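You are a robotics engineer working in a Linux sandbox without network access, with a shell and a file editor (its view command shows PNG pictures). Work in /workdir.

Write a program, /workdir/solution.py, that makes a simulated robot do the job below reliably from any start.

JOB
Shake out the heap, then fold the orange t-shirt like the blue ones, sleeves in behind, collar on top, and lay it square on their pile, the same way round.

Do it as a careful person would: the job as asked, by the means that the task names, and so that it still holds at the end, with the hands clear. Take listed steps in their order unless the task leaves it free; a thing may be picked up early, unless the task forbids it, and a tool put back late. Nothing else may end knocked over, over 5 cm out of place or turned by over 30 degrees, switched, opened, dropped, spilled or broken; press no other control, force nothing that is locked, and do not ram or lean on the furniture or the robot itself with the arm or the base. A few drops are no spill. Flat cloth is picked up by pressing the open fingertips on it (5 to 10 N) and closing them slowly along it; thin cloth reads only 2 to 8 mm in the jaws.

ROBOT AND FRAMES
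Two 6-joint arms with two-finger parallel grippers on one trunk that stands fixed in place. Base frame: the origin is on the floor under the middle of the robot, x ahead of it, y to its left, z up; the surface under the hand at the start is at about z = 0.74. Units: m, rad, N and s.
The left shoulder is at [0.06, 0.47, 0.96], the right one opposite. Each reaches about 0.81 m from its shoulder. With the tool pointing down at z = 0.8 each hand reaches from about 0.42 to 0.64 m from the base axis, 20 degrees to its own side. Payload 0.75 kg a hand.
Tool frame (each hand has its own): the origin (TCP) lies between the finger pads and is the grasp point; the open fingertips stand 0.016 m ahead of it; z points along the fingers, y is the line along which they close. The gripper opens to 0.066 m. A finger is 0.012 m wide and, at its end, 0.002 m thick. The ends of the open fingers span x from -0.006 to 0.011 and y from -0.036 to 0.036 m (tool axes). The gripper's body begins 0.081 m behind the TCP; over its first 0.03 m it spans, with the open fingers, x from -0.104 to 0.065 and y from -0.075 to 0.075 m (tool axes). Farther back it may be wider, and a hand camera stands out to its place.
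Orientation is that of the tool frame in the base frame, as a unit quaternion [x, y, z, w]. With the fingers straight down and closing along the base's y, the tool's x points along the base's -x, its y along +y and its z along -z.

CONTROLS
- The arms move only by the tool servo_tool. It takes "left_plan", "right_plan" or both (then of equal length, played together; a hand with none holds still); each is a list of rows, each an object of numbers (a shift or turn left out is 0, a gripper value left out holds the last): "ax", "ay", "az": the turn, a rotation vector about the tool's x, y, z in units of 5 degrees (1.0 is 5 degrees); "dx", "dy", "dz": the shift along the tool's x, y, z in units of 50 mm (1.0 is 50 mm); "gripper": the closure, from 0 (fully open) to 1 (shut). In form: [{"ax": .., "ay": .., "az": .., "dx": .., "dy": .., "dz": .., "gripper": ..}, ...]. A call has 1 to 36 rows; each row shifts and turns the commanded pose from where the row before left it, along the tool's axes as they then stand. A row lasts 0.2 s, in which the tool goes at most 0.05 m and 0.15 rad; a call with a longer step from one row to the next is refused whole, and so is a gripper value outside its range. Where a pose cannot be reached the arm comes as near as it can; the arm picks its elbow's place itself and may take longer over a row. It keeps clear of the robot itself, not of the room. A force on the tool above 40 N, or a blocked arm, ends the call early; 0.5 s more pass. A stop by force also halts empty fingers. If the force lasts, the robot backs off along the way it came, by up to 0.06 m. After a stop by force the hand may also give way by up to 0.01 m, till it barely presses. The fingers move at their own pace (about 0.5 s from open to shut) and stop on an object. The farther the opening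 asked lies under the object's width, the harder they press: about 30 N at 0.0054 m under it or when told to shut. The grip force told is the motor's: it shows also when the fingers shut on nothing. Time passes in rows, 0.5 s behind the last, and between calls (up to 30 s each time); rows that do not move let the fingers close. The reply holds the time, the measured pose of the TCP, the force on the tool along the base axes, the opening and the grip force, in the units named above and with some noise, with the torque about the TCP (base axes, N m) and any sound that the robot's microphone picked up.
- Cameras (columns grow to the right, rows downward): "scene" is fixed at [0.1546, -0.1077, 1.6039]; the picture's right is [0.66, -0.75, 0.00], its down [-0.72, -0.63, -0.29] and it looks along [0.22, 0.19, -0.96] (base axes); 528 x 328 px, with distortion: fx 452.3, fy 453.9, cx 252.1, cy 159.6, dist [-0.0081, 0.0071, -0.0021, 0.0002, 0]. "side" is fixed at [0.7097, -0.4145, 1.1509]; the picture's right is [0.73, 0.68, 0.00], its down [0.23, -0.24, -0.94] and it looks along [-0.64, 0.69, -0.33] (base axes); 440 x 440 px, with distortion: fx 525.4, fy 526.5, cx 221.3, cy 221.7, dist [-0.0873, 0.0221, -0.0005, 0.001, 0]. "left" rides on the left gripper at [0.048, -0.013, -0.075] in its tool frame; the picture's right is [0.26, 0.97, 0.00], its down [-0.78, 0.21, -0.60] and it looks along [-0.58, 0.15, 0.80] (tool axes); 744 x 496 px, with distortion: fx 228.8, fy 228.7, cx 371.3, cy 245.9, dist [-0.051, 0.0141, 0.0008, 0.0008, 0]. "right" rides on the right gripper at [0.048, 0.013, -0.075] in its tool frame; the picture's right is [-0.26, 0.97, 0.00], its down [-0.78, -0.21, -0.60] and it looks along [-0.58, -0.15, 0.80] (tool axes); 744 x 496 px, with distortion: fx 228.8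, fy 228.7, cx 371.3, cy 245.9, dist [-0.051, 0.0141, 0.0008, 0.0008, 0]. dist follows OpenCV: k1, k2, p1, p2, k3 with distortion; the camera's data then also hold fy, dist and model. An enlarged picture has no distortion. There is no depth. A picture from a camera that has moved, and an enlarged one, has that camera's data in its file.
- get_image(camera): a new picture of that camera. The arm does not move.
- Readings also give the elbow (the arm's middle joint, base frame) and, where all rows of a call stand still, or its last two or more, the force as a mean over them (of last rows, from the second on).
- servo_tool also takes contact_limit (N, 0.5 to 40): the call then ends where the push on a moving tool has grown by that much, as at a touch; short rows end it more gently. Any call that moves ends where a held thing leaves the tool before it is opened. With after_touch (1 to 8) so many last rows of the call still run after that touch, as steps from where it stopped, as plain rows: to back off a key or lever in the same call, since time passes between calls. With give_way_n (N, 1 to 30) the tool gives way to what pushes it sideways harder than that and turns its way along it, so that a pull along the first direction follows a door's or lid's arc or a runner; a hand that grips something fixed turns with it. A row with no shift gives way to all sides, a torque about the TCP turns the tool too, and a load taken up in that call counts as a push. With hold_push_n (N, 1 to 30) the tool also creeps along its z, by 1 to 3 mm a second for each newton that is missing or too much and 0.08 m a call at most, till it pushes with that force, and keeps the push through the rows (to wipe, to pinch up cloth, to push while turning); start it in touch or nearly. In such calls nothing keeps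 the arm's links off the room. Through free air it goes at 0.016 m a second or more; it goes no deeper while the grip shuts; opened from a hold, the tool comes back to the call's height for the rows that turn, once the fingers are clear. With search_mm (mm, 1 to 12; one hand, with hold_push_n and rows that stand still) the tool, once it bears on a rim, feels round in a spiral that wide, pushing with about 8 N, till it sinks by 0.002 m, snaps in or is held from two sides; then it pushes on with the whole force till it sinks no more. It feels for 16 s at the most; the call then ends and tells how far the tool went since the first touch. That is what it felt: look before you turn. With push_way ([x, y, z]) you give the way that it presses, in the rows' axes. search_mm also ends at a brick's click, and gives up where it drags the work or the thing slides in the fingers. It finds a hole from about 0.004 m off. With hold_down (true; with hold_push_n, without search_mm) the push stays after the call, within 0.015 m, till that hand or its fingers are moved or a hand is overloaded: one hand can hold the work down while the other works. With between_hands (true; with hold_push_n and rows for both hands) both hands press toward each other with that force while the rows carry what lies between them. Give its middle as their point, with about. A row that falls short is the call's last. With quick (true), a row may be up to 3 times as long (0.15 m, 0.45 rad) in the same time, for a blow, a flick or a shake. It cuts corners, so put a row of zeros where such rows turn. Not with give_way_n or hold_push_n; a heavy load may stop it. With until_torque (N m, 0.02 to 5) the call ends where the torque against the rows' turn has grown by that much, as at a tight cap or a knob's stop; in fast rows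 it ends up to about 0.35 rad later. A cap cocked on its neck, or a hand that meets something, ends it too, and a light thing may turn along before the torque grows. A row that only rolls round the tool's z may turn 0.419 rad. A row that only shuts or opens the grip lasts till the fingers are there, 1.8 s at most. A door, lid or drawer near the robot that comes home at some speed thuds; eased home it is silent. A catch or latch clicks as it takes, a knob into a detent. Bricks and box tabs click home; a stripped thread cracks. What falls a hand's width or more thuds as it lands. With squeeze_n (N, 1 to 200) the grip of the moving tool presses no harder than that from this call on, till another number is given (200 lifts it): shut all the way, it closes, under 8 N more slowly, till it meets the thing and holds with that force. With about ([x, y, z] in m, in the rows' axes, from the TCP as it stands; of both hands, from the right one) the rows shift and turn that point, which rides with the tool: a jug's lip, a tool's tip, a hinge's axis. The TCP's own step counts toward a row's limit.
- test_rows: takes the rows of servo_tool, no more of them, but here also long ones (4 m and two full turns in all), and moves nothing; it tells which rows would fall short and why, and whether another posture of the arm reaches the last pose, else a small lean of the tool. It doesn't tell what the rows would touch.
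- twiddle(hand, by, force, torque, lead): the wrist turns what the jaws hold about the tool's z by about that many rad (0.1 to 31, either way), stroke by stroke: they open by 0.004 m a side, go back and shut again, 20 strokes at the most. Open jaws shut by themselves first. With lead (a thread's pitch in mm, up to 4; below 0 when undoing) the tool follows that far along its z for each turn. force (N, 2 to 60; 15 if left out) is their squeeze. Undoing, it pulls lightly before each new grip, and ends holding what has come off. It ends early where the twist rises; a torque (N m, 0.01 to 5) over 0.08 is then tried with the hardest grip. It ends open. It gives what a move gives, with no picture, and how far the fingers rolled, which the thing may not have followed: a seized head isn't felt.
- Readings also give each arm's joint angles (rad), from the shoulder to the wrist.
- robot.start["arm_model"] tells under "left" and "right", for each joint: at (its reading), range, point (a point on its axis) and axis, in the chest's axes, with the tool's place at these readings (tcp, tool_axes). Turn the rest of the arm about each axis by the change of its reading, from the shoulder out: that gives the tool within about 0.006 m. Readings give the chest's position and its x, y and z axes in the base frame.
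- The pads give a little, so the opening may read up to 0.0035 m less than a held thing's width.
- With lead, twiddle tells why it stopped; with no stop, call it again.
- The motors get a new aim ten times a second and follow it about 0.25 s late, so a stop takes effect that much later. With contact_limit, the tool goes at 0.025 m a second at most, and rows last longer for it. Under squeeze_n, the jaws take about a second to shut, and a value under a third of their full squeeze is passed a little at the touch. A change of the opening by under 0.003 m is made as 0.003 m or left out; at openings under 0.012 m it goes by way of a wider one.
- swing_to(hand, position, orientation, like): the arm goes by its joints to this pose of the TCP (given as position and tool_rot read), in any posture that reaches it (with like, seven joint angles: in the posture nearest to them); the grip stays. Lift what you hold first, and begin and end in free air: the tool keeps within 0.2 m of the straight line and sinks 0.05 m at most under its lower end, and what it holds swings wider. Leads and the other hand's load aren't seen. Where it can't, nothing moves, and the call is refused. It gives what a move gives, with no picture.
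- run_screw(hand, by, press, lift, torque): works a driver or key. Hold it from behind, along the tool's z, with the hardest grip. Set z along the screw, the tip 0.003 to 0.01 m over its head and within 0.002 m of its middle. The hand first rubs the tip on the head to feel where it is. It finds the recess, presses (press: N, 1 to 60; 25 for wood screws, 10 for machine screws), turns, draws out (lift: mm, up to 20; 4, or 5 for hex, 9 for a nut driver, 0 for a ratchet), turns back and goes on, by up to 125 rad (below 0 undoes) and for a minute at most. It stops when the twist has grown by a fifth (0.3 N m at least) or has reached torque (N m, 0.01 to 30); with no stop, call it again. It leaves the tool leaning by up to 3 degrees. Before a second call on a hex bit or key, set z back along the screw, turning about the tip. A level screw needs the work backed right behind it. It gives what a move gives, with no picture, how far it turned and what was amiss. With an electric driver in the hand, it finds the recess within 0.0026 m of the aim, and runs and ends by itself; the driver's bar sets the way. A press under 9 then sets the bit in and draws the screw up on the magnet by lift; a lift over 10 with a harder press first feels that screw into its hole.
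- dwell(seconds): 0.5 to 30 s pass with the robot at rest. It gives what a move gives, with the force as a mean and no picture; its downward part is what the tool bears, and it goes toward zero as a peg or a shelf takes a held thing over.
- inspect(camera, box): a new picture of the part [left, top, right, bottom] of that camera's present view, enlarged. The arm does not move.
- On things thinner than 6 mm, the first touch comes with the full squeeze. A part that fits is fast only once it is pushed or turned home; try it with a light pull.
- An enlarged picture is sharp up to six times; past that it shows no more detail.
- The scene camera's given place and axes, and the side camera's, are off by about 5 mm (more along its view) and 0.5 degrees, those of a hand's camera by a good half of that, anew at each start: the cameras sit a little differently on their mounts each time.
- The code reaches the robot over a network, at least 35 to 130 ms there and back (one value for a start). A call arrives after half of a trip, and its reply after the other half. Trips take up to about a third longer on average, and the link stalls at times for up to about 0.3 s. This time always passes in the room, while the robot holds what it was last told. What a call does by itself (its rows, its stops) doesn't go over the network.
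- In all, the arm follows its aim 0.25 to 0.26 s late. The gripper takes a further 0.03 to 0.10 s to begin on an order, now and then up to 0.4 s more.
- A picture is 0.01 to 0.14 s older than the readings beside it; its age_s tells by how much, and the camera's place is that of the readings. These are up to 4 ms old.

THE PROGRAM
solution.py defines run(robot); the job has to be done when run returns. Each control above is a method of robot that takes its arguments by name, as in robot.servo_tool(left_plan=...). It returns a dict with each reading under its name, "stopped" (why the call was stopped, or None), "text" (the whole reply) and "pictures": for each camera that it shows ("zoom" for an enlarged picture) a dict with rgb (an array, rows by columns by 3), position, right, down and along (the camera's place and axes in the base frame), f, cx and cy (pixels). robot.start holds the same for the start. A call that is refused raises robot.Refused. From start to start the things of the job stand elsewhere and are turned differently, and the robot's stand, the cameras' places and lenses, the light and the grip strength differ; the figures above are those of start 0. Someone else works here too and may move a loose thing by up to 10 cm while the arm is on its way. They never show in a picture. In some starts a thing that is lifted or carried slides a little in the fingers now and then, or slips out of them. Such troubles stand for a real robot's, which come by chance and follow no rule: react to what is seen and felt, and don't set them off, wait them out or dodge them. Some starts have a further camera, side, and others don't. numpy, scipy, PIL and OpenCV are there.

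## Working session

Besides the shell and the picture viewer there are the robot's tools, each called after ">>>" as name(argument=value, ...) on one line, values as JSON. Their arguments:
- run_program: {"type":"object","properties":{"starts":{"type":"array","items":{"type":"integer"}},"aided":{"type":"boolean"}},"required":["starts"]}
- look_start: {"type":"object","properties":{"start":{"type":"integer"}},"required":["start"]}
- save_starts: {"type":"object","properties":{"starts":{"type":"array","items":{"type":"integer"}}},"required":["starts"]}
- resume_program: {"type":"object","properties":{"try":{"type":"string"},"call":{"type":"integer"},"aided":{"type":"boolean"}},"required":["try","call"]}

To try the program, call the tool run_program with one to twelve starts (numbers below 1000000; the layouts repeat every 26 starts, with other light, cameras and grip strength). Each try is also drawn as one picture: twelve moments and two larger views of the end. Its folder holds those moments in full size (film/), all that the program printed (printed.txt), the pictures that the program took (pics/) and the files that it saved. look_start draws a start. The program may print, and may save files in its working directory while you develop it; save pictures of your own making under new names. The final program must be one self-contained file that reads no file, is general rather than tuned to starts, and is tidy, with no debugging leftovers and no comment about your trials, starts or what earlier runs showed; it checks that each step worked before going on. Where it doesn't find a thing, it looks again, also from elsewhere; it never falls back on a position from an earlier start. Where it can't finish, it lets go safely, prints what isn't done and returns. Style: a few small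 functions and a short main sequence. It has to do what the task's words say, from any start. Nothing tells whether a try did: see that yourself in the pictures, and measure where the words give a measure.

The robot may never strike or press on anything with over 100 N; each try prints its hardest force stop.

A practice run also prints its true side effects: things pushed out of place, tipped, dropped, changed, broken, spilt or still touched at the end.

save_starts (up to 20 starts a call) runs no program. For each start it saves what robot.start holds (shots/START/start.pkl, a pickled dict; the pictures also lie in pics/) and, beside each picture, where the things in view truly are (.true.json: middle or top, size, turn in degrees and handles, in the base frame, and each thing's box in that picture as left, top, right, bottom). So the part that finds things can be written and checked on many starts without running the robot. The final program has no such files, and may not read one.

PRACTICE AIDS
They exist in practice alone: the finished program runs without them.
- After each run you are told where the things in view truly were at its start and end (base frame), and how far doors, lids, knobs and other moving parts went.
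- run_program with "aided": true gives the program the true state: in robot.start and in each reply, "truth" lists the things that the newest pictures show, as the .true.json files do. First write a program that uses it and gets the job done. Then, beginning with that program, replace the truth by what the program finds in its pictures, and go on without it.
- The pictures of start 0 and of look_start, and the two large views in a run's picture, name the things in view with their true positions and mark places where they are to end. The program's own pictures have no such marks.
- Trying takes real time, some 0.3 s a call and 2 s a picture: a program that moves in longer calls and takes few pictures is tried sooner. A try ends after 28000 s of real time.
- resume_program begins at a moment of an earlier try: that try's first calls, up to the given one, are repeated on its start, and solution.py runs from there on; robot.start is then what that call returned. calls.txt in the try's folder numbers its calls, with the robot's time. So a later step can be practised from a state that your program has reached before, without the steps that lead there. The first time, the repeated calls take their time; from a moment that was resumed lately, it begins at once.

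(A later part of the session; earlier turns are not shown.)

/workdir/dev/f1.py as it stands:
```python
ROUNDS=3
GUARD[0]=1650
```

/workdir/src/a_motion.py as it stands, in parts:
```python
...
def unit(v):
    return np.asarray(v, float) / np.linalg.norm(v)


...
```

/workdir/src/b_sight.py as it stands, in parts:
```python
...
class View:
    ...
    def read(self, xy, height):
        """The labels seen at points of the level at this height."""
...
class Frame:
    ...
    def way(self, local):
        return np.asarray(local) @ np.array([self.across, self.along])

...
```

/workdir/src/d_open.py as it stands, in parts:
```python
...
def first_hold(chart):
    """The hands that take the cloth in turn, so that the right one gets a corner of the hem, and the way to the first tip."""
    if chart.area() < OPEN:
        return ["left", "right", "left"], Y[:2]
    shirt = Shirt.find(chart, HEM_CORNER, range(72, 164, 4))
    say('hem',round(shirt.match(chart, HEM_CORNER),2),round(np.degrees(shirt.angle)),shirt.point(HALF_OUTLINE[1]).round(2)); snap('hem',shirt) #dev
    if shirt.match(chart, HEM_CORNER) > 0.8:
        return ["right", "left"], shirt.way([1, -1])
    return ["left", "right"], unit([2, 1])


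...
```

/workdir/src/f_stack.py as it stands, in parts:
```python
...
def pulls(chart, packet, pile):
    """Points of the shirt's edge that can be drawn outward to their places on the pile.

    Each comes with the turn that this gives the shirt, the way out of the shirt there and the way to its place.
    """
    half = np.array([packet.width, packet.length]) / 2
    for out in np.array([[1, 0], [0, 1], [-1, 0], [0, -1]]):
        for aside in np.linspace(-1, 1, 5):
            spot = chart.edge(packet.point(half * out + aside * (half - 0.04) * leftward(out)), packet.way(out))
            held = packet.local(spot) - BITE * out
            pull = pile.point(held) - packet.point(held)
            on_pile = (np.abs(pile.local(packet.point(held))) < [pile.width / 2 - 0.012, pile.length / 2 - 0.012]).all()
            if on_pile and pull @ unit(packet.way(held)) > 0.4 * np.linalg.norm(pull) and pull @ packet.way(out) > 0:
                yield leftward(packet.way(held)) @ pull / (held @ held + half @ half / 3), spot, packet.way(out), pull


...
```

View /workdir/t.png

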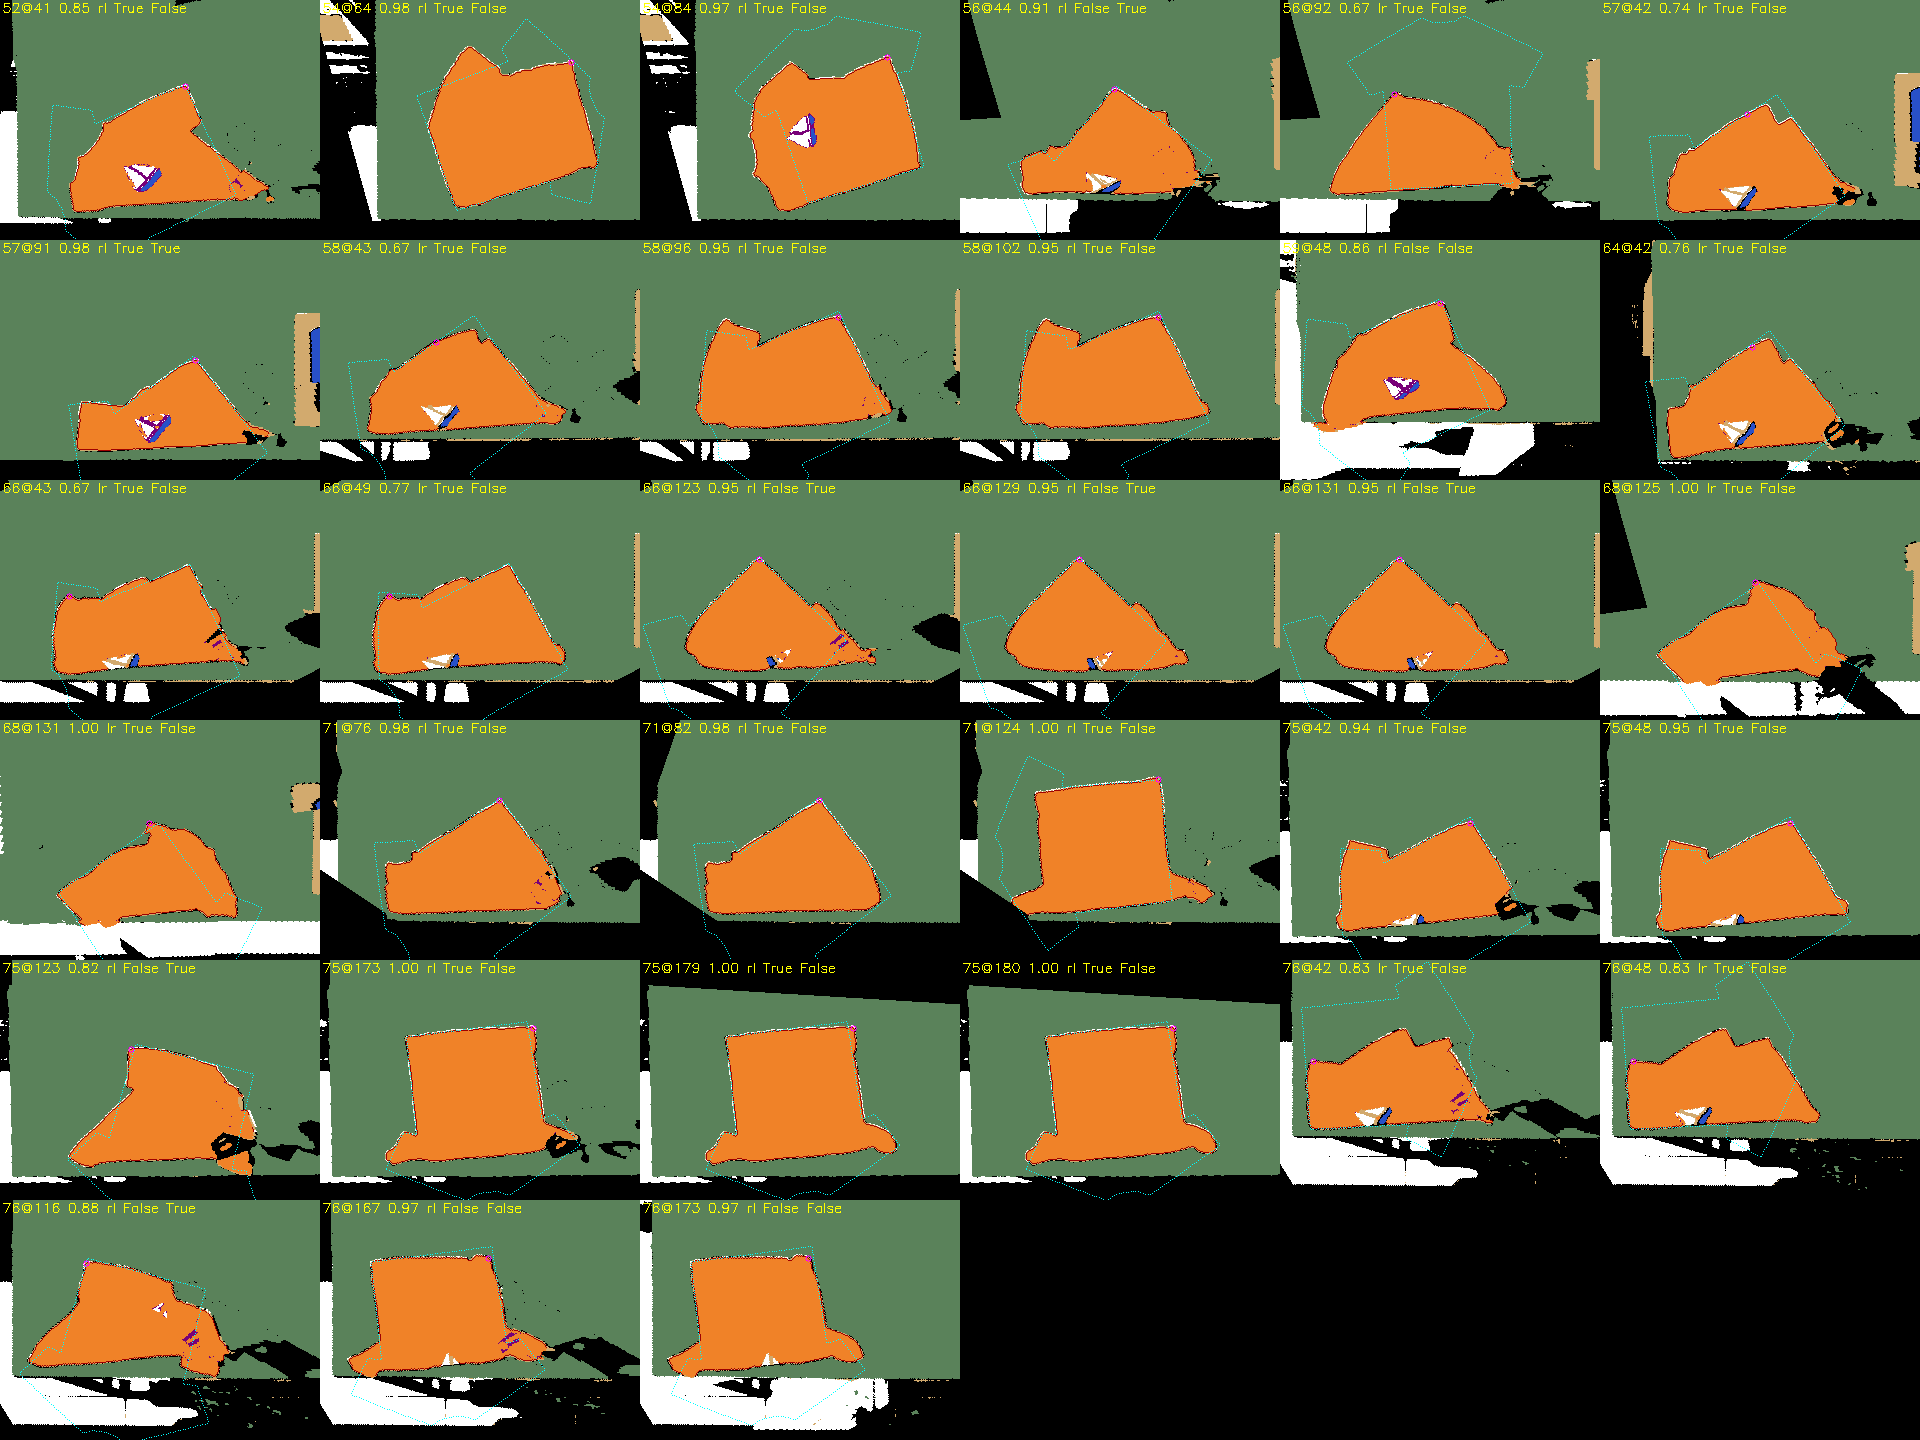

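```bash
cd /workdir && python3 - <<'EOF'
def sub(f,a,b):
    s=open(f).read(); assert s.count(a)==1,(f,a,s.count(a)); open(f,'w').write(s.replace(a,b))
sub('src/d_open.py','HEM_CORNER) > 0.8','HEM_CORNER) > 0.9')
sub('src/f_stack.py','''            if on_pile and pull @ unit(packet.way(held)) > 0.4 * np.linalg.norm(pull) and pull @ packet.way(out) > 0:''',
'''            if on_pile and unit(pull) @ unit(packet.way(held)) > 0.25 and unit(pull) @ packet.way(out) > 0.35:''')
EOF
python3 dev/t2.py 2>/dev/null | head -8; printf 'ROUNDS=3\nGUARD[0]=1900\n' > dev/f1.py; ./mkfinal; ./mk dev/f1.py
```

```text
64 [-0.029 -0.014] 17.0 0.077
   left 1.0 at [0.101 0.077] pull [ 0.056 -0.007] lean 0.0
   left 5.6 at [0.099 0.038] pull [ 0.044 -0.008] lean 0.0
   left 11.6 at [0.094 0.   ] pull [ 0.033 -0.008] lean 0.0
65 [-0.011  0.003] 6.2 0.028
   left 0.4 at [0.098 0.035] pull [ 0.015 -0.011] lean 0.0
   left 1.9 at [ 0.1 -0. ] pull [ 0.012 -0.012] lean 0.0
   left 3.5 at [ 0.094 -0.035] pull [ 0.008 -0.011] lean nan
1223 solution.py
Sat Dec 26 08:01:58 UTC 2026
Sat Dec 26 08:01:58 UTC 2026
```

>>> run_program(starts=[77,78,79,80,81,82,83,84,85,86,87,88], aided=true)

```text
start 77: the program ran to its end; ended at 198 s after 145 calls; force stops 0; side effects: none; picture: runs/066_start77/film.png
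truly, at the start (base frame, m): orange t-shirt middle [0.371, 0.102, 0.774], its own corners (two of the hem, then the upper outer ends) [[0.301, 0.102, 0.742], [0.358, 0.101, 0.741], [0.399, 0.009, 0.741], [0.311, 0.184, 0.745]], the middle of its top edge [0.463, 0.097, 0.742], 21% lying open; folded blue t-shirt middle [0.452, -0.461, 0.779], turned -89.0 degrees
truly, at the end (base frame, m): orange t-shirt middle [0.452, -0.463, 0.803], its own corners (two of the hem, then the upper outer ends) [[0.543, -0.43, 0.801], [0.522, -0.465, 0.803], [0.498, -0.434, 0.819], [0.418, -0.442, 0.801]], the middle of its top edge [0.56, -0.463, 0.792], 27% lying open; folded blue t-shirt middle [0.451, -0.461, 0.779], turned -89.0 degrees; folded blue t-shirt middle [0.462, -0.457, 0.758], turned -92.0 degrees; pile board middle [0.457, -0.456, 0.744], turned -90.0 degrees
The shirt lies folded on the pile.

start 78: the program ran to its end; ended at 200 s after 145 calls; force stops 0; side effects: none; picture: runs/066_start78/film.png
truly, at the start (base frame, m): orange t-shirt middle [0.346, -0.042, 0.774], its own corners (two of the hem, then the upper outer ends) [[0.277, -0.037, 0.742], [0.333, -0.042, 0.741], [0.367, -0.138, 0.741], [0.293, 0.044, 0.745]], the middle of its top edge [0.437, -0.055, 0.742], 21% lying open; folded blue t-shirt middle [0.413, -0.508, 0.779], turned -89.0 degrees; folded blue t-shirt middle [0.423, -0.503, 0.758], turned -91.0 degrees; pile board middle [0.418, -0.503, 0.744], turned -90.0 degrees
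truly, at the end (base frame, m): orange t-shirt middle [0.41, -0.517, 0.803], its own corners (two of the hem, then the upper outer ends) [[0.498, -0.47, 0.8], [0.486, -0.487, 0.795], [0.425, -0.523, 0.798], [0.373, -0.437, 0.806]], the middle of its top edge [0.527, -0.531, 0.79], 27% lying open; folded blue t-shirt middle [0.413, -0.508, 0.779], turned -89.0 degrees; folded blue t-shirt middle [0.423, -0.503, 0.758], turned -91.0 degrees; pile board middle [0.418, -0.503, 0.744], turned -90.0 degrees
The shirt lies folded on the pile.

start 79: the program ran to its end; ended at 212 s after 145 calls; force stops 1, the hardest at 40 N; side effects: none; picture: runs/066_start79/film.png
truly, at the start (base frame, m): orange t-shirt middle [0.393, 0.084, 0.774], its own corners (two of the hem, then the upper outer ends) [[0.323, 0.085, 0.742], [0.38, 0.084, 0.741], [0.42, -0.01, 0.741], [0.334, 0.167, 0.745]], the middle of its top edge [0.485, 0.077, 0.742], 21% lying open; folded blue t-shirt middle [0.468, -0.458, 0.779], turned -91.0 degrees; folded blue t-shirt middle [0.478, -0.456, 0.758], turned -93.0 degrees; pile board middle [0.473, -0.454, 0.744], turned -92.0 degrees
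truly, at the end (base frame, m): orange t-shirt middle [0.462, -0.452, 0.803], its own corners (two of the hem, then the upper outer ends) [[0.564, -0.42, 0.799], [0.553, -0.453, 0.795], [0.506, -0.465, 0.807], [0.438, -0.466, 0.8]], the middle of its top edge [0.568, -0.458, 0.804], 25% lying open; folded blue t-shirt middle [0.467, -0.458, 0.779], turned -91.0 degrees; folded blue t-shirt middle [0.478, -0.456, 0.758], turned -93.0 degrees; pile board middle [0.473, -0.454, 0.744], turned -92.0 degrees
The shirt lies folded on the pile.

start 80: the program ran to its end; ended at 202 s after 147 calls; force stops 0; side effects: none; picture: runs/066_start80/film.png
truly, at the start (base frame, m): orange t-shirt middle [0.333, -0.143, 0.774], its own corners (two of the hem, then the upper outer ends) [[0.263, -0.142, 0.742], [0.32, -0.143, 0.741], [0.36, -0.237, 0.741], [0.274, -0.061, 0.745]], the middle of its top edge [0.425, -0.149, 0.742], 21% lying open; folded blue t-shirt middle [0.415, -0.613, 0.779], turned -89.0 degrees; folded blue t-shirt middle [0.425, -0.609, 0.758], turned -91.0 degrees; pile board middle [0.42, -0.608, 0.744], turned -90.0 degrees
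truly, at the end (base frame, m): orange t-shirt middle [0.409, -0.611, 0.803], its own corners (two of the hem, then the upper outer ends) [[0.499, -0.566, 0.805], [0.5, -0.617, 0.795], [0.463, -0.564, 0.811], [0.382, -0.601, 0.795]], the middle of its top edge [0.52, -0.621, 0.793], 27% lying open; folded blue t-shirt middle [0.415, -0.613, 0.779], turned -89.0 degrees
The shirt lies folded on the pile.

start 81: the program ran to its end; ended at 218 s after 162 calls; force stops 0; side effects: none; picture: runs/066_start81/film.png
truly, at the start (base frame, m): orange t-shirt middle [0.34, 0.111, 0.774], its own corners (two of the hem, then the upper outer ends) [[0.271, 0.116, 0.742], [0.327, 0.111, 0.741], [0.36, 0.015, 0.741], [0.287, 0.197, 0.745]], the middle of its top edge [0.431, 0.098, 0.742], 21% lying open; folded blue t-shirt middle [0.413, -0.408, 0.779], turned -89.0 degrees; folded blue t-shirt middle [0.423, -0.404, 0.758], turned -91.0 degrees; pile board middle [0.418, -0.403, 0.744], turned -90.0 degrees
truly, at the end (base frame, m): orange t-shirt middle [0.405, -0.405, 0.803], its own corners (two of the hem, then the upper outer ends) [[0.493, -0.366, 0.798], [0.486, -0.41, 0.799], [0.418, -0.429, 0.816], [0.396, -0.396, 0.802]], the middle of its top edge [0.526, -0.404, 0.791], 28% lying open; folded blue t-shirt middle [0.414, -0.404, 0.779], turned -88.0 degrees; folded blue t-shirt middle [0.425, -0.399, 0.758], turned -91.0 degrees; pile board middle [0.42, -0.399, 0.744], turned -90.0 degrees
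The shirt lies folded on the pile.

start 82: the program ran to its end; ended at 219 s after 148 calls; force stops 0; side effects: none; picture: runs/066_start82/film.png
truly, at the start (base frame, m): orange t-shirt middle [0.39, -0.004, 0.774], its own corners (two of the hem, then the upper outer ends) [[0.321, -0.012, 0.742], [0.377, -0.006, 0.741], [0.429, -0.094, 0.741], [0.321, 0.07, 0.745]], the middle of its top edge [0.482, 0.001, 0.742], 21% lying open
truly, at the end (base frame, m): orange t-shirt middle [0.461, -0.475, 0.802], its own corners (two of the hem, then the upper outer ends) [[0.557, -0.444, 0.8], [0.546, -0.467, 0.801], [0.494, -0.476, 0.811], [0.451, -0.454, 0.812]], the middle of its top edge [0.568, -0.493, 0.798], 27% lying open; folded blue t-shirt middle [0.463, -0.46, 0.779], turned -88.0 degrees; folded blue t-shirt middle [0.473, -0.455, 0.758], turned -91.0 degrees; pile board middle [0.468, -0.455, 0.744], turned -90.0 degrees
The shirt lies folded on the pile.

start 83: the program ran to its end; ended at 210 s after 159 calls; force stops 1, the hardest at 40 N; side effects: none; picture: runs/066_start83/film.png
truly, at the start (base frame, m): orange t-shirt middle [0.333, 0.059, 0.774], its own corners (two of the hem, then the upper outer ends) [[0.265, 0.07, 0.742], [0.32, 0.061, 0.741], [0.345, -0.038, 0.741], [0.288, 0.15, 0.745]], the middle of its top edge [0.423, 0.038, 0.742], 21% lying open
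truly, at the end (base frame, m): orange t-shirt middle [0.406, -0.41, 0.802], its own corners (two of the hem, then the upper outer ends) [[0.499, -0.379, 0.799], [0.489, -0.425, 0.795], [0.41, -0.401, 0.796], [0.358, -0.346, 0.804]], the middle of its top edge [0.513, -0.418, 0.794], 28% lying open; folded blue t-shirt middle [0.414, -0.417, 0.779], turned -89.0 degrees; folded blue t-shirt middle [0.426, -0.412, 0.758], turned -92.0 degrees; pile board middle [0.421, -0.411, 0.744], turned -90.0 degrees
The shirt lies folded on the pile.

start 84: the program ran to its end; ended at 233 s after 157 calls; force stops 0; side effects: none; picture: runs/066_start84/film.png
truly, at the start (base frame, m): orange t-shirt middle [0.389, -0.019, 0.774], its own corners (two of the hem, then the upper outer ends) [[0.321, -0.008, 0.742], [0.376, -0.018, 0.741], [0.402, -0.116, 0.741], [0.344, 0.072, 0.745]], the middle of its top edge [0.479, -0.039, 0.742], 21% lying open
truly, at the end (base frame, m): orange t-shirt middle [0.397, 0.067, 0.747], its own corners (two of the hem, then the upper outer ends) [[0.586, -0.052, 0.742], [0.575, 0.234, 0.747], [0.334, 0.289, 0.752], [0.319, -0.117, 0.768]], the middle of its top edge [0.389, 0.046, 0.747], 68% lying open; folded blue t-shirt middle [0.463, -0.458, 0.779], turned -89.0 degrees; folded blue t-shirt middle [0.473, -0.454, 0.758], turned -91.0 degrees; pile board middle [0.468, -0.453, 0.744], turned -90.0 degrees
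While folding its second side in: the shirt does not lie flat on its face.
While spreading it and folding its first side in: the shirt has not fallen open.
While spreading it and folding its first side in: the shirt has not fallen open.
Not done: spreading it and folding its first side in; smoothing it; folding its second side in; turning it; folding it in half; laying it on the pile; squaring it with the pile.

start 85: the program ran to its end; ended at 338 s after 301 calls; force stops 1, the hardest at 40 N; side effects: none; picture: runs/066_start85/film.png
truly, at the start (base frame, m): orange t-shirt middle [0.436, -0.065, 0.774], its own corners (two of the hem, then the upper outer ends) [[0.367, -0.055, 0.742], [0.423, -0.064, 0.741], [0.451, -0.162, 0.741], [0.388, 0.025, 0.745]], the middle of its top edge [0.526, -0.083, 0.742], 21% lying open
truly, at the end (base frame, m): orange t-shirt middle [0.492, 0.124, 0.775], its own corners (two of the hem, then the upper outer ends) [[0.523, 0.103, 0.742], [0.45, 0.118, 0.742], [0.505, 0.106, 0.755], [0.503, 0.202, 0.745]], the middle of its top edge [0.472, 0.092, 0.742], 18% lying open; folded blue t-shirt middle [0.504, -0.515, 0.779], turned -91.0 degrees; folded blue t-shirt middle [0.514, -0.513, 0.758], turned -94.0 degrees; pile board middle [0.509, -0.51, 0.744], turned -92.0 degrees
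While laying it on the pile: the shirt is not folded neatly.
While shaking the shirt out: the shirt is not where it should be.
While shaking the shirt out: the left hand gets no hold of the shirt.
Not done: shaking the shirt out; spreading it and folding its first side in; smoothing it; folding its second side in; turning it; folding it in half; laying it on the pile; squaring it with the pile.

start 86: the program ran to its end; ended at 297 s after 210 calls; force stops 0; side effects: none; picture: runs/066_start86/film.png
truly, at the start (base frame, m): orange t-shirt middle [0.325, -0.16, 0.774], its own corners (two of the hem, then the upper outer ends) [[0.257, -0.17, 0.742], [0.312, -0.163, 0.741], [0.367, -0.248, 0.741], [0.254, -0.088, 0.745]], the middle of its top edge [0.417, -0.152, 0.742], 21% lying open; folded blue t-shirt middle [0.413, -0.608, 0.779], turned -89.0 degrees; folded blue t-shirt middle [0.423, -0.604, 0.758], turned -91.0 degrees; pile board middle [0.418, -0.603, 0.744], turned -90.0 degrees
truly, at the end (base frame, m): orange t-shirt middle [0.411, 0.011, 0.748], its own corners (two of the hem, then the upper outer ends) [[0.578, -0.156, 0.742], [0.4, -0.219, 0.746], [0.342, 0.106, 0.745], [0.561, 0.135, 0.742]], the middle of its top edge [0.311, 0.188, 0.743], 67% lying open
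While spreading it and folding its first side in: the shirt has not fallen open.
While folding its second side in: the shirt does not lie flat on its face.
While folding its second side in: the shirt does not lie flat on its face.
Not done: folding its second side in; turning it; folding it in half; laying it on the pile; squaring it with the pile.

start 87: the program ran to its end; ended at 199 s after 147 calls; force stops 0; side effects: none; picture: runs/066_start87/film.png
truly, at the start (base frame, m): orange t-shirt middle [0.379, 0.093, 0.774], its own corners (two of the hem, then the upper outer ends) [[0.31, 0.099, 0.742], [0.366, 0.093, 0.741], [0.397, -0.004, 0.741], [0.328, 0.18, 0.745]], the middle of its top edge [0.47, 0.078, 0.742], 21% lying open
truly, at the end (base frame, m): orange t-shirt middle [0.453, -0.448, 0.803], its own corners (two of the hem, then the upper outer ends) [[0.553, -0.402, 0.805], [0.537, -0.441, 0.795], [0.507, -0.417, 0.81], [0.429, -0.406, 0.809]], the middle of its top edge [0.564, -0.452, 0.792], 26% lying open; folded blue t-shirt middle [0.463, -0.457, 0.779], turned -89.0 degrees; folded blue t-shirt middle [0.473, -0.453, 0.758], turned -91.0 degrees; pile board middle [0.468, -0.452, 0.744], turned -90.0 degrees
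The shirt lies folded on the pile.

start 88: the program ran to its end; ended at 209 s after 154 calls; force stops 0; side effects: none; picture: runs/066_start88/film.png
truly, at the start (base frame, m): orange t-shirt middle [0.335, 0.108, 0.774], its own corners (two of the hem, then the upper outer ends) [[0.267, 0.12, 0.742], [0.322, 0.11, 0.741], [0.346, 0.011, 0.741], [0.291, 0.199, 0.745]], the middle of its top edge [0.425, 0.086, 0.742], 21% lying open; folded blue t-shirt middle [0.413, -0.408, 0.779], turned -89.0 degrees; folded blue t-shirt middle [0.423, -0.404, 0.758], turned -91.0 degrees; pile board middle [0.418, -0.403, 0.744], turned -90.0 degrees
truly, at the end (base frame, m): orange t-shirt middle [0.408, -0.41, 0.803], its own corners (two of the hem, then the upper outer ends) [[0.486, -0.38, 0.8], [0.465, -0.448, 0.795], [0.462, -0.364, 0.811], [0.419, -0.391, 0.805]], the middle of its top edge [0.521, -0.419, 0.791], 28% lying open; folded blue t-shirt middle [0.413, -0.411, 0.779], turned -89.0 degrees; folded blue t-shirt middle [0.423, -0.405, 0.758], turned -92.0 degrees; pile board middle [0.418, -0.404, 0.744], turned -90.0 degrees
The shirt lies folded on the pile.
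```

```bash
cd /workdir && ./sum 066 'TROUBLE|!!|^END|^nudge|^first|GUARD|^flank|^hem|^order|^strip|^packet|^seen|^fits|^spread' | cut -c1-135; ./snaps 066 end:0,end 320
```

```text
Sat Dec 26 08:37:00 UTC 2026
== /workdir/runs/066_start77
order ['left', 'right', 'left'] [0. 1.]
flank 0.66 1.0 57 [0.131 0.029]
seen 0.72 [ 0.466 -0.235]
spread [ 0.465 -0.24 ] 101 0.93 False [array([-0.153,  0.35 ]), array([-0.112,  0.024])]
fits [1.   1.   0.59] 0.005 [-0.071 -0.077]
strip [0.439, -0.035, 101.862, 0.166, 0.439, 0.93]
strip [0.479, -0.063, 180.297, 0.165, 0.451, 0.914]
packet [0.543, -0.02, 9.774, 0.182, 0.227, 0.867]
packet [0.738, -0.243, -1.211, 0.18, 0.225, 0.869]
first 0.365 aside 0.036 askew -0.8 yaw -3.7
END [0.448, -0.464, -1.257, 0.188, 0.223, 0.897] off [0.006 0.008] turn -0.8 edges 0.008
== /workdir/runs/066_start78
order ['left', 'right', 'left'] [0. 1.]
flank 0.99 1.0 42 [0.128 0.021]
seen 0.75 [ 0.466 -0.235]
spread [ 0.464 -0.228] 104 0.87 False [array([-0.133,  0.35 ]), array([-0.112,  0.013])]
fits [1.   1.   0.61] 0.004 [-0.069 -0.082]
strip [0.429, -0.017, 103.849, 0.166, 0.442, 0.912]
strip [0.463, -0.06, 179.817, 0.163, 0.448, 0.91]
packet [0.545, -0.022, 6.51, 0.183, 0.229, 0.842]
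packet [0.703, -0.276, 2.173, 0.186, 0.23, 0.828]
first 0.386 aside 0.036 askew 2.5 yaw -6.7
END [0.412, -0.512, 0.523, 0.19, 0.223, 0.859] off [0.01  0.009] turn 0.8 edges 0.010
== /workdir/runs/066_start79
order ['left', 'right', 'left'] [0. 1.]
flank 0.99 1.0 44 [0.125 0.027]
seen 0.77 [ 0.466 -0.235]
spread [ 0.447 -0.228] 104 0.89 False [array([-0.117,  0.345]), array([-0.094,  0.009])]
fits [1.   1.   0.69] 0.004 [-0.074 -0.081]
strip [0.403, -0.02, 105.392, 0.168, 0.443, 0.898]
strip [0.461, -0.047, 179.934, 0.163, 0.445, 0.916]
95 [pinch<fold_across] t=148.7 !! stopped in row 2 (left hand): the force on the tool passed its limit at 40 N (the readings are from a
packet [0.547, -0.05, -2.465, 0.178, 0.219, 0.857]
packet [0.747, -0.246, -4.239, 0.178, 0.221, 0.836]
first 0.347 aside 0.043 askew -3.6 yaw -2.1
END [0.472, -0.455, -2.195, 0.179, 0.22, 0.879] off [-0.004  0.003] turn -1.5 edges 0.007
== /workdir/runs/066_start80
order ['left', 'right', 'left'] [0. 1.]
flank 0.84 1.0 60 [0.141 0.01 ]
seen 0.76 [ 0.466 -0.235]
spread [ 0.453 -0.22 ] 102 0.93 False [array([-0.14 ,  0.346]), array([-0.103, -0.015])]
fits [1.   1.   0.88] 0.006 [-0.069 -0.072]
strip [0.421, -0.012, 103.009, 0.166, 0.435, 0.9]
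strip [0.462, -0.04, 179.137, 0.168, 0.436, 0.894]
packet [0.553, -0.067, -11.651, 0.19, 0.234, 0.828]
packet [0.691, -0.39, -4.768, 0.186, 0.228, 0.848]
first 0.356 aside 0.050 askew -6.1 yaw -0.4
END [0.412, -0.617, -0.548, 0.188, 0.225, 0.89] off [0.001 0.002] turn -1.8 edges 0.002
== /workdir/runs/066_start81
order ['left', 'right', 'left'] [0. 1.]
flank 0.99 1.0 45 [0.131 0.019]
seen 0.83 [ 0.466 -0.235]
spread [ 0.441 -0.219] 104 0.92 False [array([-0.111,  0.347]), array([-0.091, -0.009])]
fits [1.   0.95 0.98] 0.004 [-0.074 -0.072]
strip [0.405, -0.016, 102.758, 0.167, 0.438, 0.904]
strip [0.46, -0.04, 180.454, 0.164, 0.438, 0.913]
packet [0.554, -0.037, -3.818, 0.199, 0.23, 0.874]
packet [0.71, -0.177, -1.694, 0.198, 0.235, 0.864]
first 0.377 aside 0.034 askew -2.4 yaw -1.7
END [0.409, -0.417, -1.504, 0.202, 0.228, 0.875] off [ 0.011 -0.005] turn -2.2 edges 0.019
nudge yaw 2.9 [-0.089  0.074] [-0.014  0.002]
END [0.417, -0.401, 0.151, 0.2, 0.228, 0.882] off [-0.004  0.004] turn -0.6 edges 0.008
== /workdir/runs/066_start82
order ['left', 'right', 'left'] [0. 1.]
flank 0.99 1.0 45 [0.125 0.021]
seen 0.87 [ 0.466 -0.235]
spread [ 0.449 -0.228] 104 0.94 False [array([-0.119,  0.353]), array([-0.099,  0.003])]
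fits [1.   1.   0.98] 0.004 [-0.07  -0.081]
strip [0.412, -0.018, 101.901, 0.172, 0.438, 0.911]
strip [0.467, -0.052, 181.944, 0.173, 0.445, 0.896]
packet [0.553, -0.04, 2.679, 0.2, 0.222, 0.845]
packet [0.753, -0.226, -1.88, 0.198, 0.224, 0.846]
first 0.367 aside 0.043 askew -3.6 yaw -1.9
END [0.471, -0.475, 1.553, 0.19, 0.227, 0.874] off [0.017 0.005] turn -0.1 edges 0.016
== /workdir/runs/066_start83
order ['left', 'right', 'left'] [0. 1.]
flank 0.98 1.0 40 [0.127 0.042]
seen 0.74 [ 0.466 -0.235]
spread [ 0.438 -0.258] 97 0.86 False [array([-0.141,  0.363]), array([-0.083,  0.025])]
fits [1.   1.   0.67] 0.006 [-0.066 -0.078]
strip [0.434, -0.047, 97.537, 0.181, 0.434, 0.896]
strip [0.448, -0.051, 180.449, 0.178, 0.44, 0.894]
97 [pinch<fold_across] t=138.2 !! stopped in row 2 (left hand): the force on the tool passed its limit at 40 N (the readings are from a
packet [0.54, -0.05, 1.316, 0.206, 0.219, 0.848]
packet [0.707, -0.19, -5.052, 0.206, 0.221, 0.837]
first 0.370 aside 0.038 askew -5.8 yaw 1.1
END [0.402, -0.413, 5.842, 0.213, 0.223, 0.842] off [-0.006 -0.012] turn 5.1 edges 0.018
nudge yaw -4.5 [0.    0.095] [0.013 0.012]
END [0.42, -0.414, 2.473, 0.202, 0.226, 0.842] off [-0.005  0.006] turn 1.7 edges 0.010
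== /workdir/runs/066_start84
order ['left', 'right', 'left'] [0. 1.]
flank 0.7 1.0 115 [-0.083 -0.003]
TROUBLE the right hand has not got the hem's corner
flank 0.7 1.0 121 [-0.083 -0.2  ]
seen 0.89 [ 0.466 -0.235]
spread [ 0.444 -0.252] 93 0.74 False [array([-0.18 ,  0.356]), array([-0.092,  0.003])]
fits [0.64 0.45 0.76] 0.005 [-0.063 -0.073]
TROUBLE the shirt does not lie flat on its face
hem 0.85 146 [0.66 0.07]
order ['left', 'right'] [0.89 0.45]
flank 0.37 0.26 54 [0.124 0.051]
TROUBLE the shirt has not fallen open
hem 0.85 171 [0.59 0.2 ]
order ['left', 'right'] [0.89 0.45]
flank 0.5 0.89 119 [-0.166  0.173]
TROUBLE the shirt has not fallen open
== /workdir/runs/066_start85
order ['left', 'right', 'left'] [0. 1.]
flank 0.86 0.89 44 [0.128 0.046]
seen 0.33 [ 0.479 -0.235]
spread [ 0.479 -0.235] 104 0.52 False [array([-0.135,  0.371]), array([-0.114,  0.013])]
fits [0.96 0.92 0.59] 0.003 [-0.082 -0.06 ]
strip [0.43, -0.042, 107.596, 0.178, 0.438, 0.892]
strip [0.499, -0.048, 178.631, 0.19, 0.449, 0.863]
102 [pinch<fold_across] t=141.0 !! stopped in row 1 (right hand): the force on the tool passed its limit at 40 N (the readings are from
packet [0.52, -0.038, 6.908, 0.215, 0.218, 0.859]
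packet [0.765, -0.295, -7.821, 0.211, 0.215, 0.8]
TROUBLE the shirt is not folded neatly
order ['left', 'right', 'left'] [0. 1.]
TROUBLE the shirt is not where it should be
order ['left', 'right', 'left'] [0. 1.]
TROUBLE the left hand gets no hold of the shirt
order ['left', 'right', 'left'] [0. 1.]
TROUBLE the left hand gets no hold of the shirt
order ['left', 'right', 'left'] [0. 1.]
TROUBLE the left hand gets no hold of the shirt
order ['left', 'right', 'left'] [0. 1.]
TROUBLE the left hand gets no hold of the shirt
== /workdir/runs/066_start86
order ['left', 'right', 'left'] [0. 1.]
flank 0.54 0.32 53 [0.13  0.067]
TROUBLE the shirt has not fallen open
hem 0.73 132 [0.5  0.04]
order ['left', 'right'] [0.89 0.45]
flank 0.86 0.84 50 [0.159 0.024]
seen 0.7 [ 0.466 -0.235]
spread [ 0.419 -0.243] 96 0.77 True [array([-0.135,  0.353]), array([-0.065, -0.006])]
TROUBLE the shirt does not lie flat on its face
flank 0.83 0.42 95 [ 0.015 -0.112]
seen 0.74 [ 0.466 -0.235]
spread [ 0.451 -0.229] 106 0.91 False [array([-0.111,  0.346]), array([-0.096,  0.017])]
fits [0.24 0.95 0.92] 0.003 [-0.073 -0.072]
TROUBLE the shirt does not lie flat on its face
hem 0.98 107 [ 0.6  -0.19]
order ['right', 'left'] [ 1.25 -0.66]
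flank 0.66 1.0 55 [0.166 0.037]
seen 0.72 [ 0.466 -0.235]
spread [ 0.448 -0.226] 103 0.79 True [array([-0.124,  0.354]), array([-0.094, -0.012])]
TROUBLE the shirt does not lie flat on its face
flank 0.72 0.47 101 [-0.026 -0.121]
seen 0.71 [ 0.466 -0.235]
spread [ 0.437 -0.239] 107 0.7 False [array([-0.084,  0.372]), array([-0.082,  0.006])]
fits [0.88 0.4  0.71] 0.003 [-0.077 -0.05 ]
TROUBLE the shirt does not lie flat on its face
== /workdir/runs/066_start87
order ['left', 'right', 'left'] [0. 1.]
flank 0.65 1.0 56 [0.156 0.022]
seen 0.77 [ 0.466 -0.235]
spread [ 0.471 -0.232] 102 0.9 False [array([-0.154,  0.358]), array([-0.12 ,  0.006])]
fits [1.   1.   0.71] 0.004 [-0.066 -0.075]
strip [0.439, -0.026, 104.03, 0.169, 0.437, 0.899]
strip [0.489, -0.051, 180.554, 0.162, 0.451, 0.913]
packet [0.547, -0.053, -2.576, 0.195, 0.219, 0.85]
packet [0.744, -0.236, -1.032, 0.192, 0.216, 0.847]
first 0.355 aside 0.034 askew -1.8 yaw -2.6
END [0.462, -0.453, 0.006, 0.203, 0.233, 0.805] off [-0.008  0.002] turn -0.7 edges 0.008
== /workdir/runs/066_start88
order ['left', 'right', 'left'] [0. 1.]
flank 0.47 1.0 65 [0.118 0.056]
seen 0.74 [ 0.466 -0.235]
spread [ 0.443 -0.249] 95 0.88 False [array([-0.163,  0.325]), array([-0.093,  0.038])]
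fits [1.   1.   0.61] 0.003 [-0.066 -0.071]
strip [0.44, -0.043, 95.803, 0.165, 0.437, 0.904]
strip [0.467, -0.051, 175.821, 0.169, 0.435, 0.883]
packet [0.545, -0.064, -9.037, 0.194, 0.231, 0.849]
packet [0.694, -0.175, -2.924, 0.192, 0.226, 0.858]
first 0.380 aside 0.052 askew -3.5 yaw -2.7
END [0.398, -0.396, 8.317, 0.198, 0.237, 0.842] off [-0.012 -0.002] turn 7.7 edges 0.021
nudge yaw -7.2 [0.092 0.078] [ 0.023 -0.007]
END [0.403, -0.41, 2.546, 0.207, 0.234, 0.834] off [0.003 0.003] turn 1.9 edges 0.007
```

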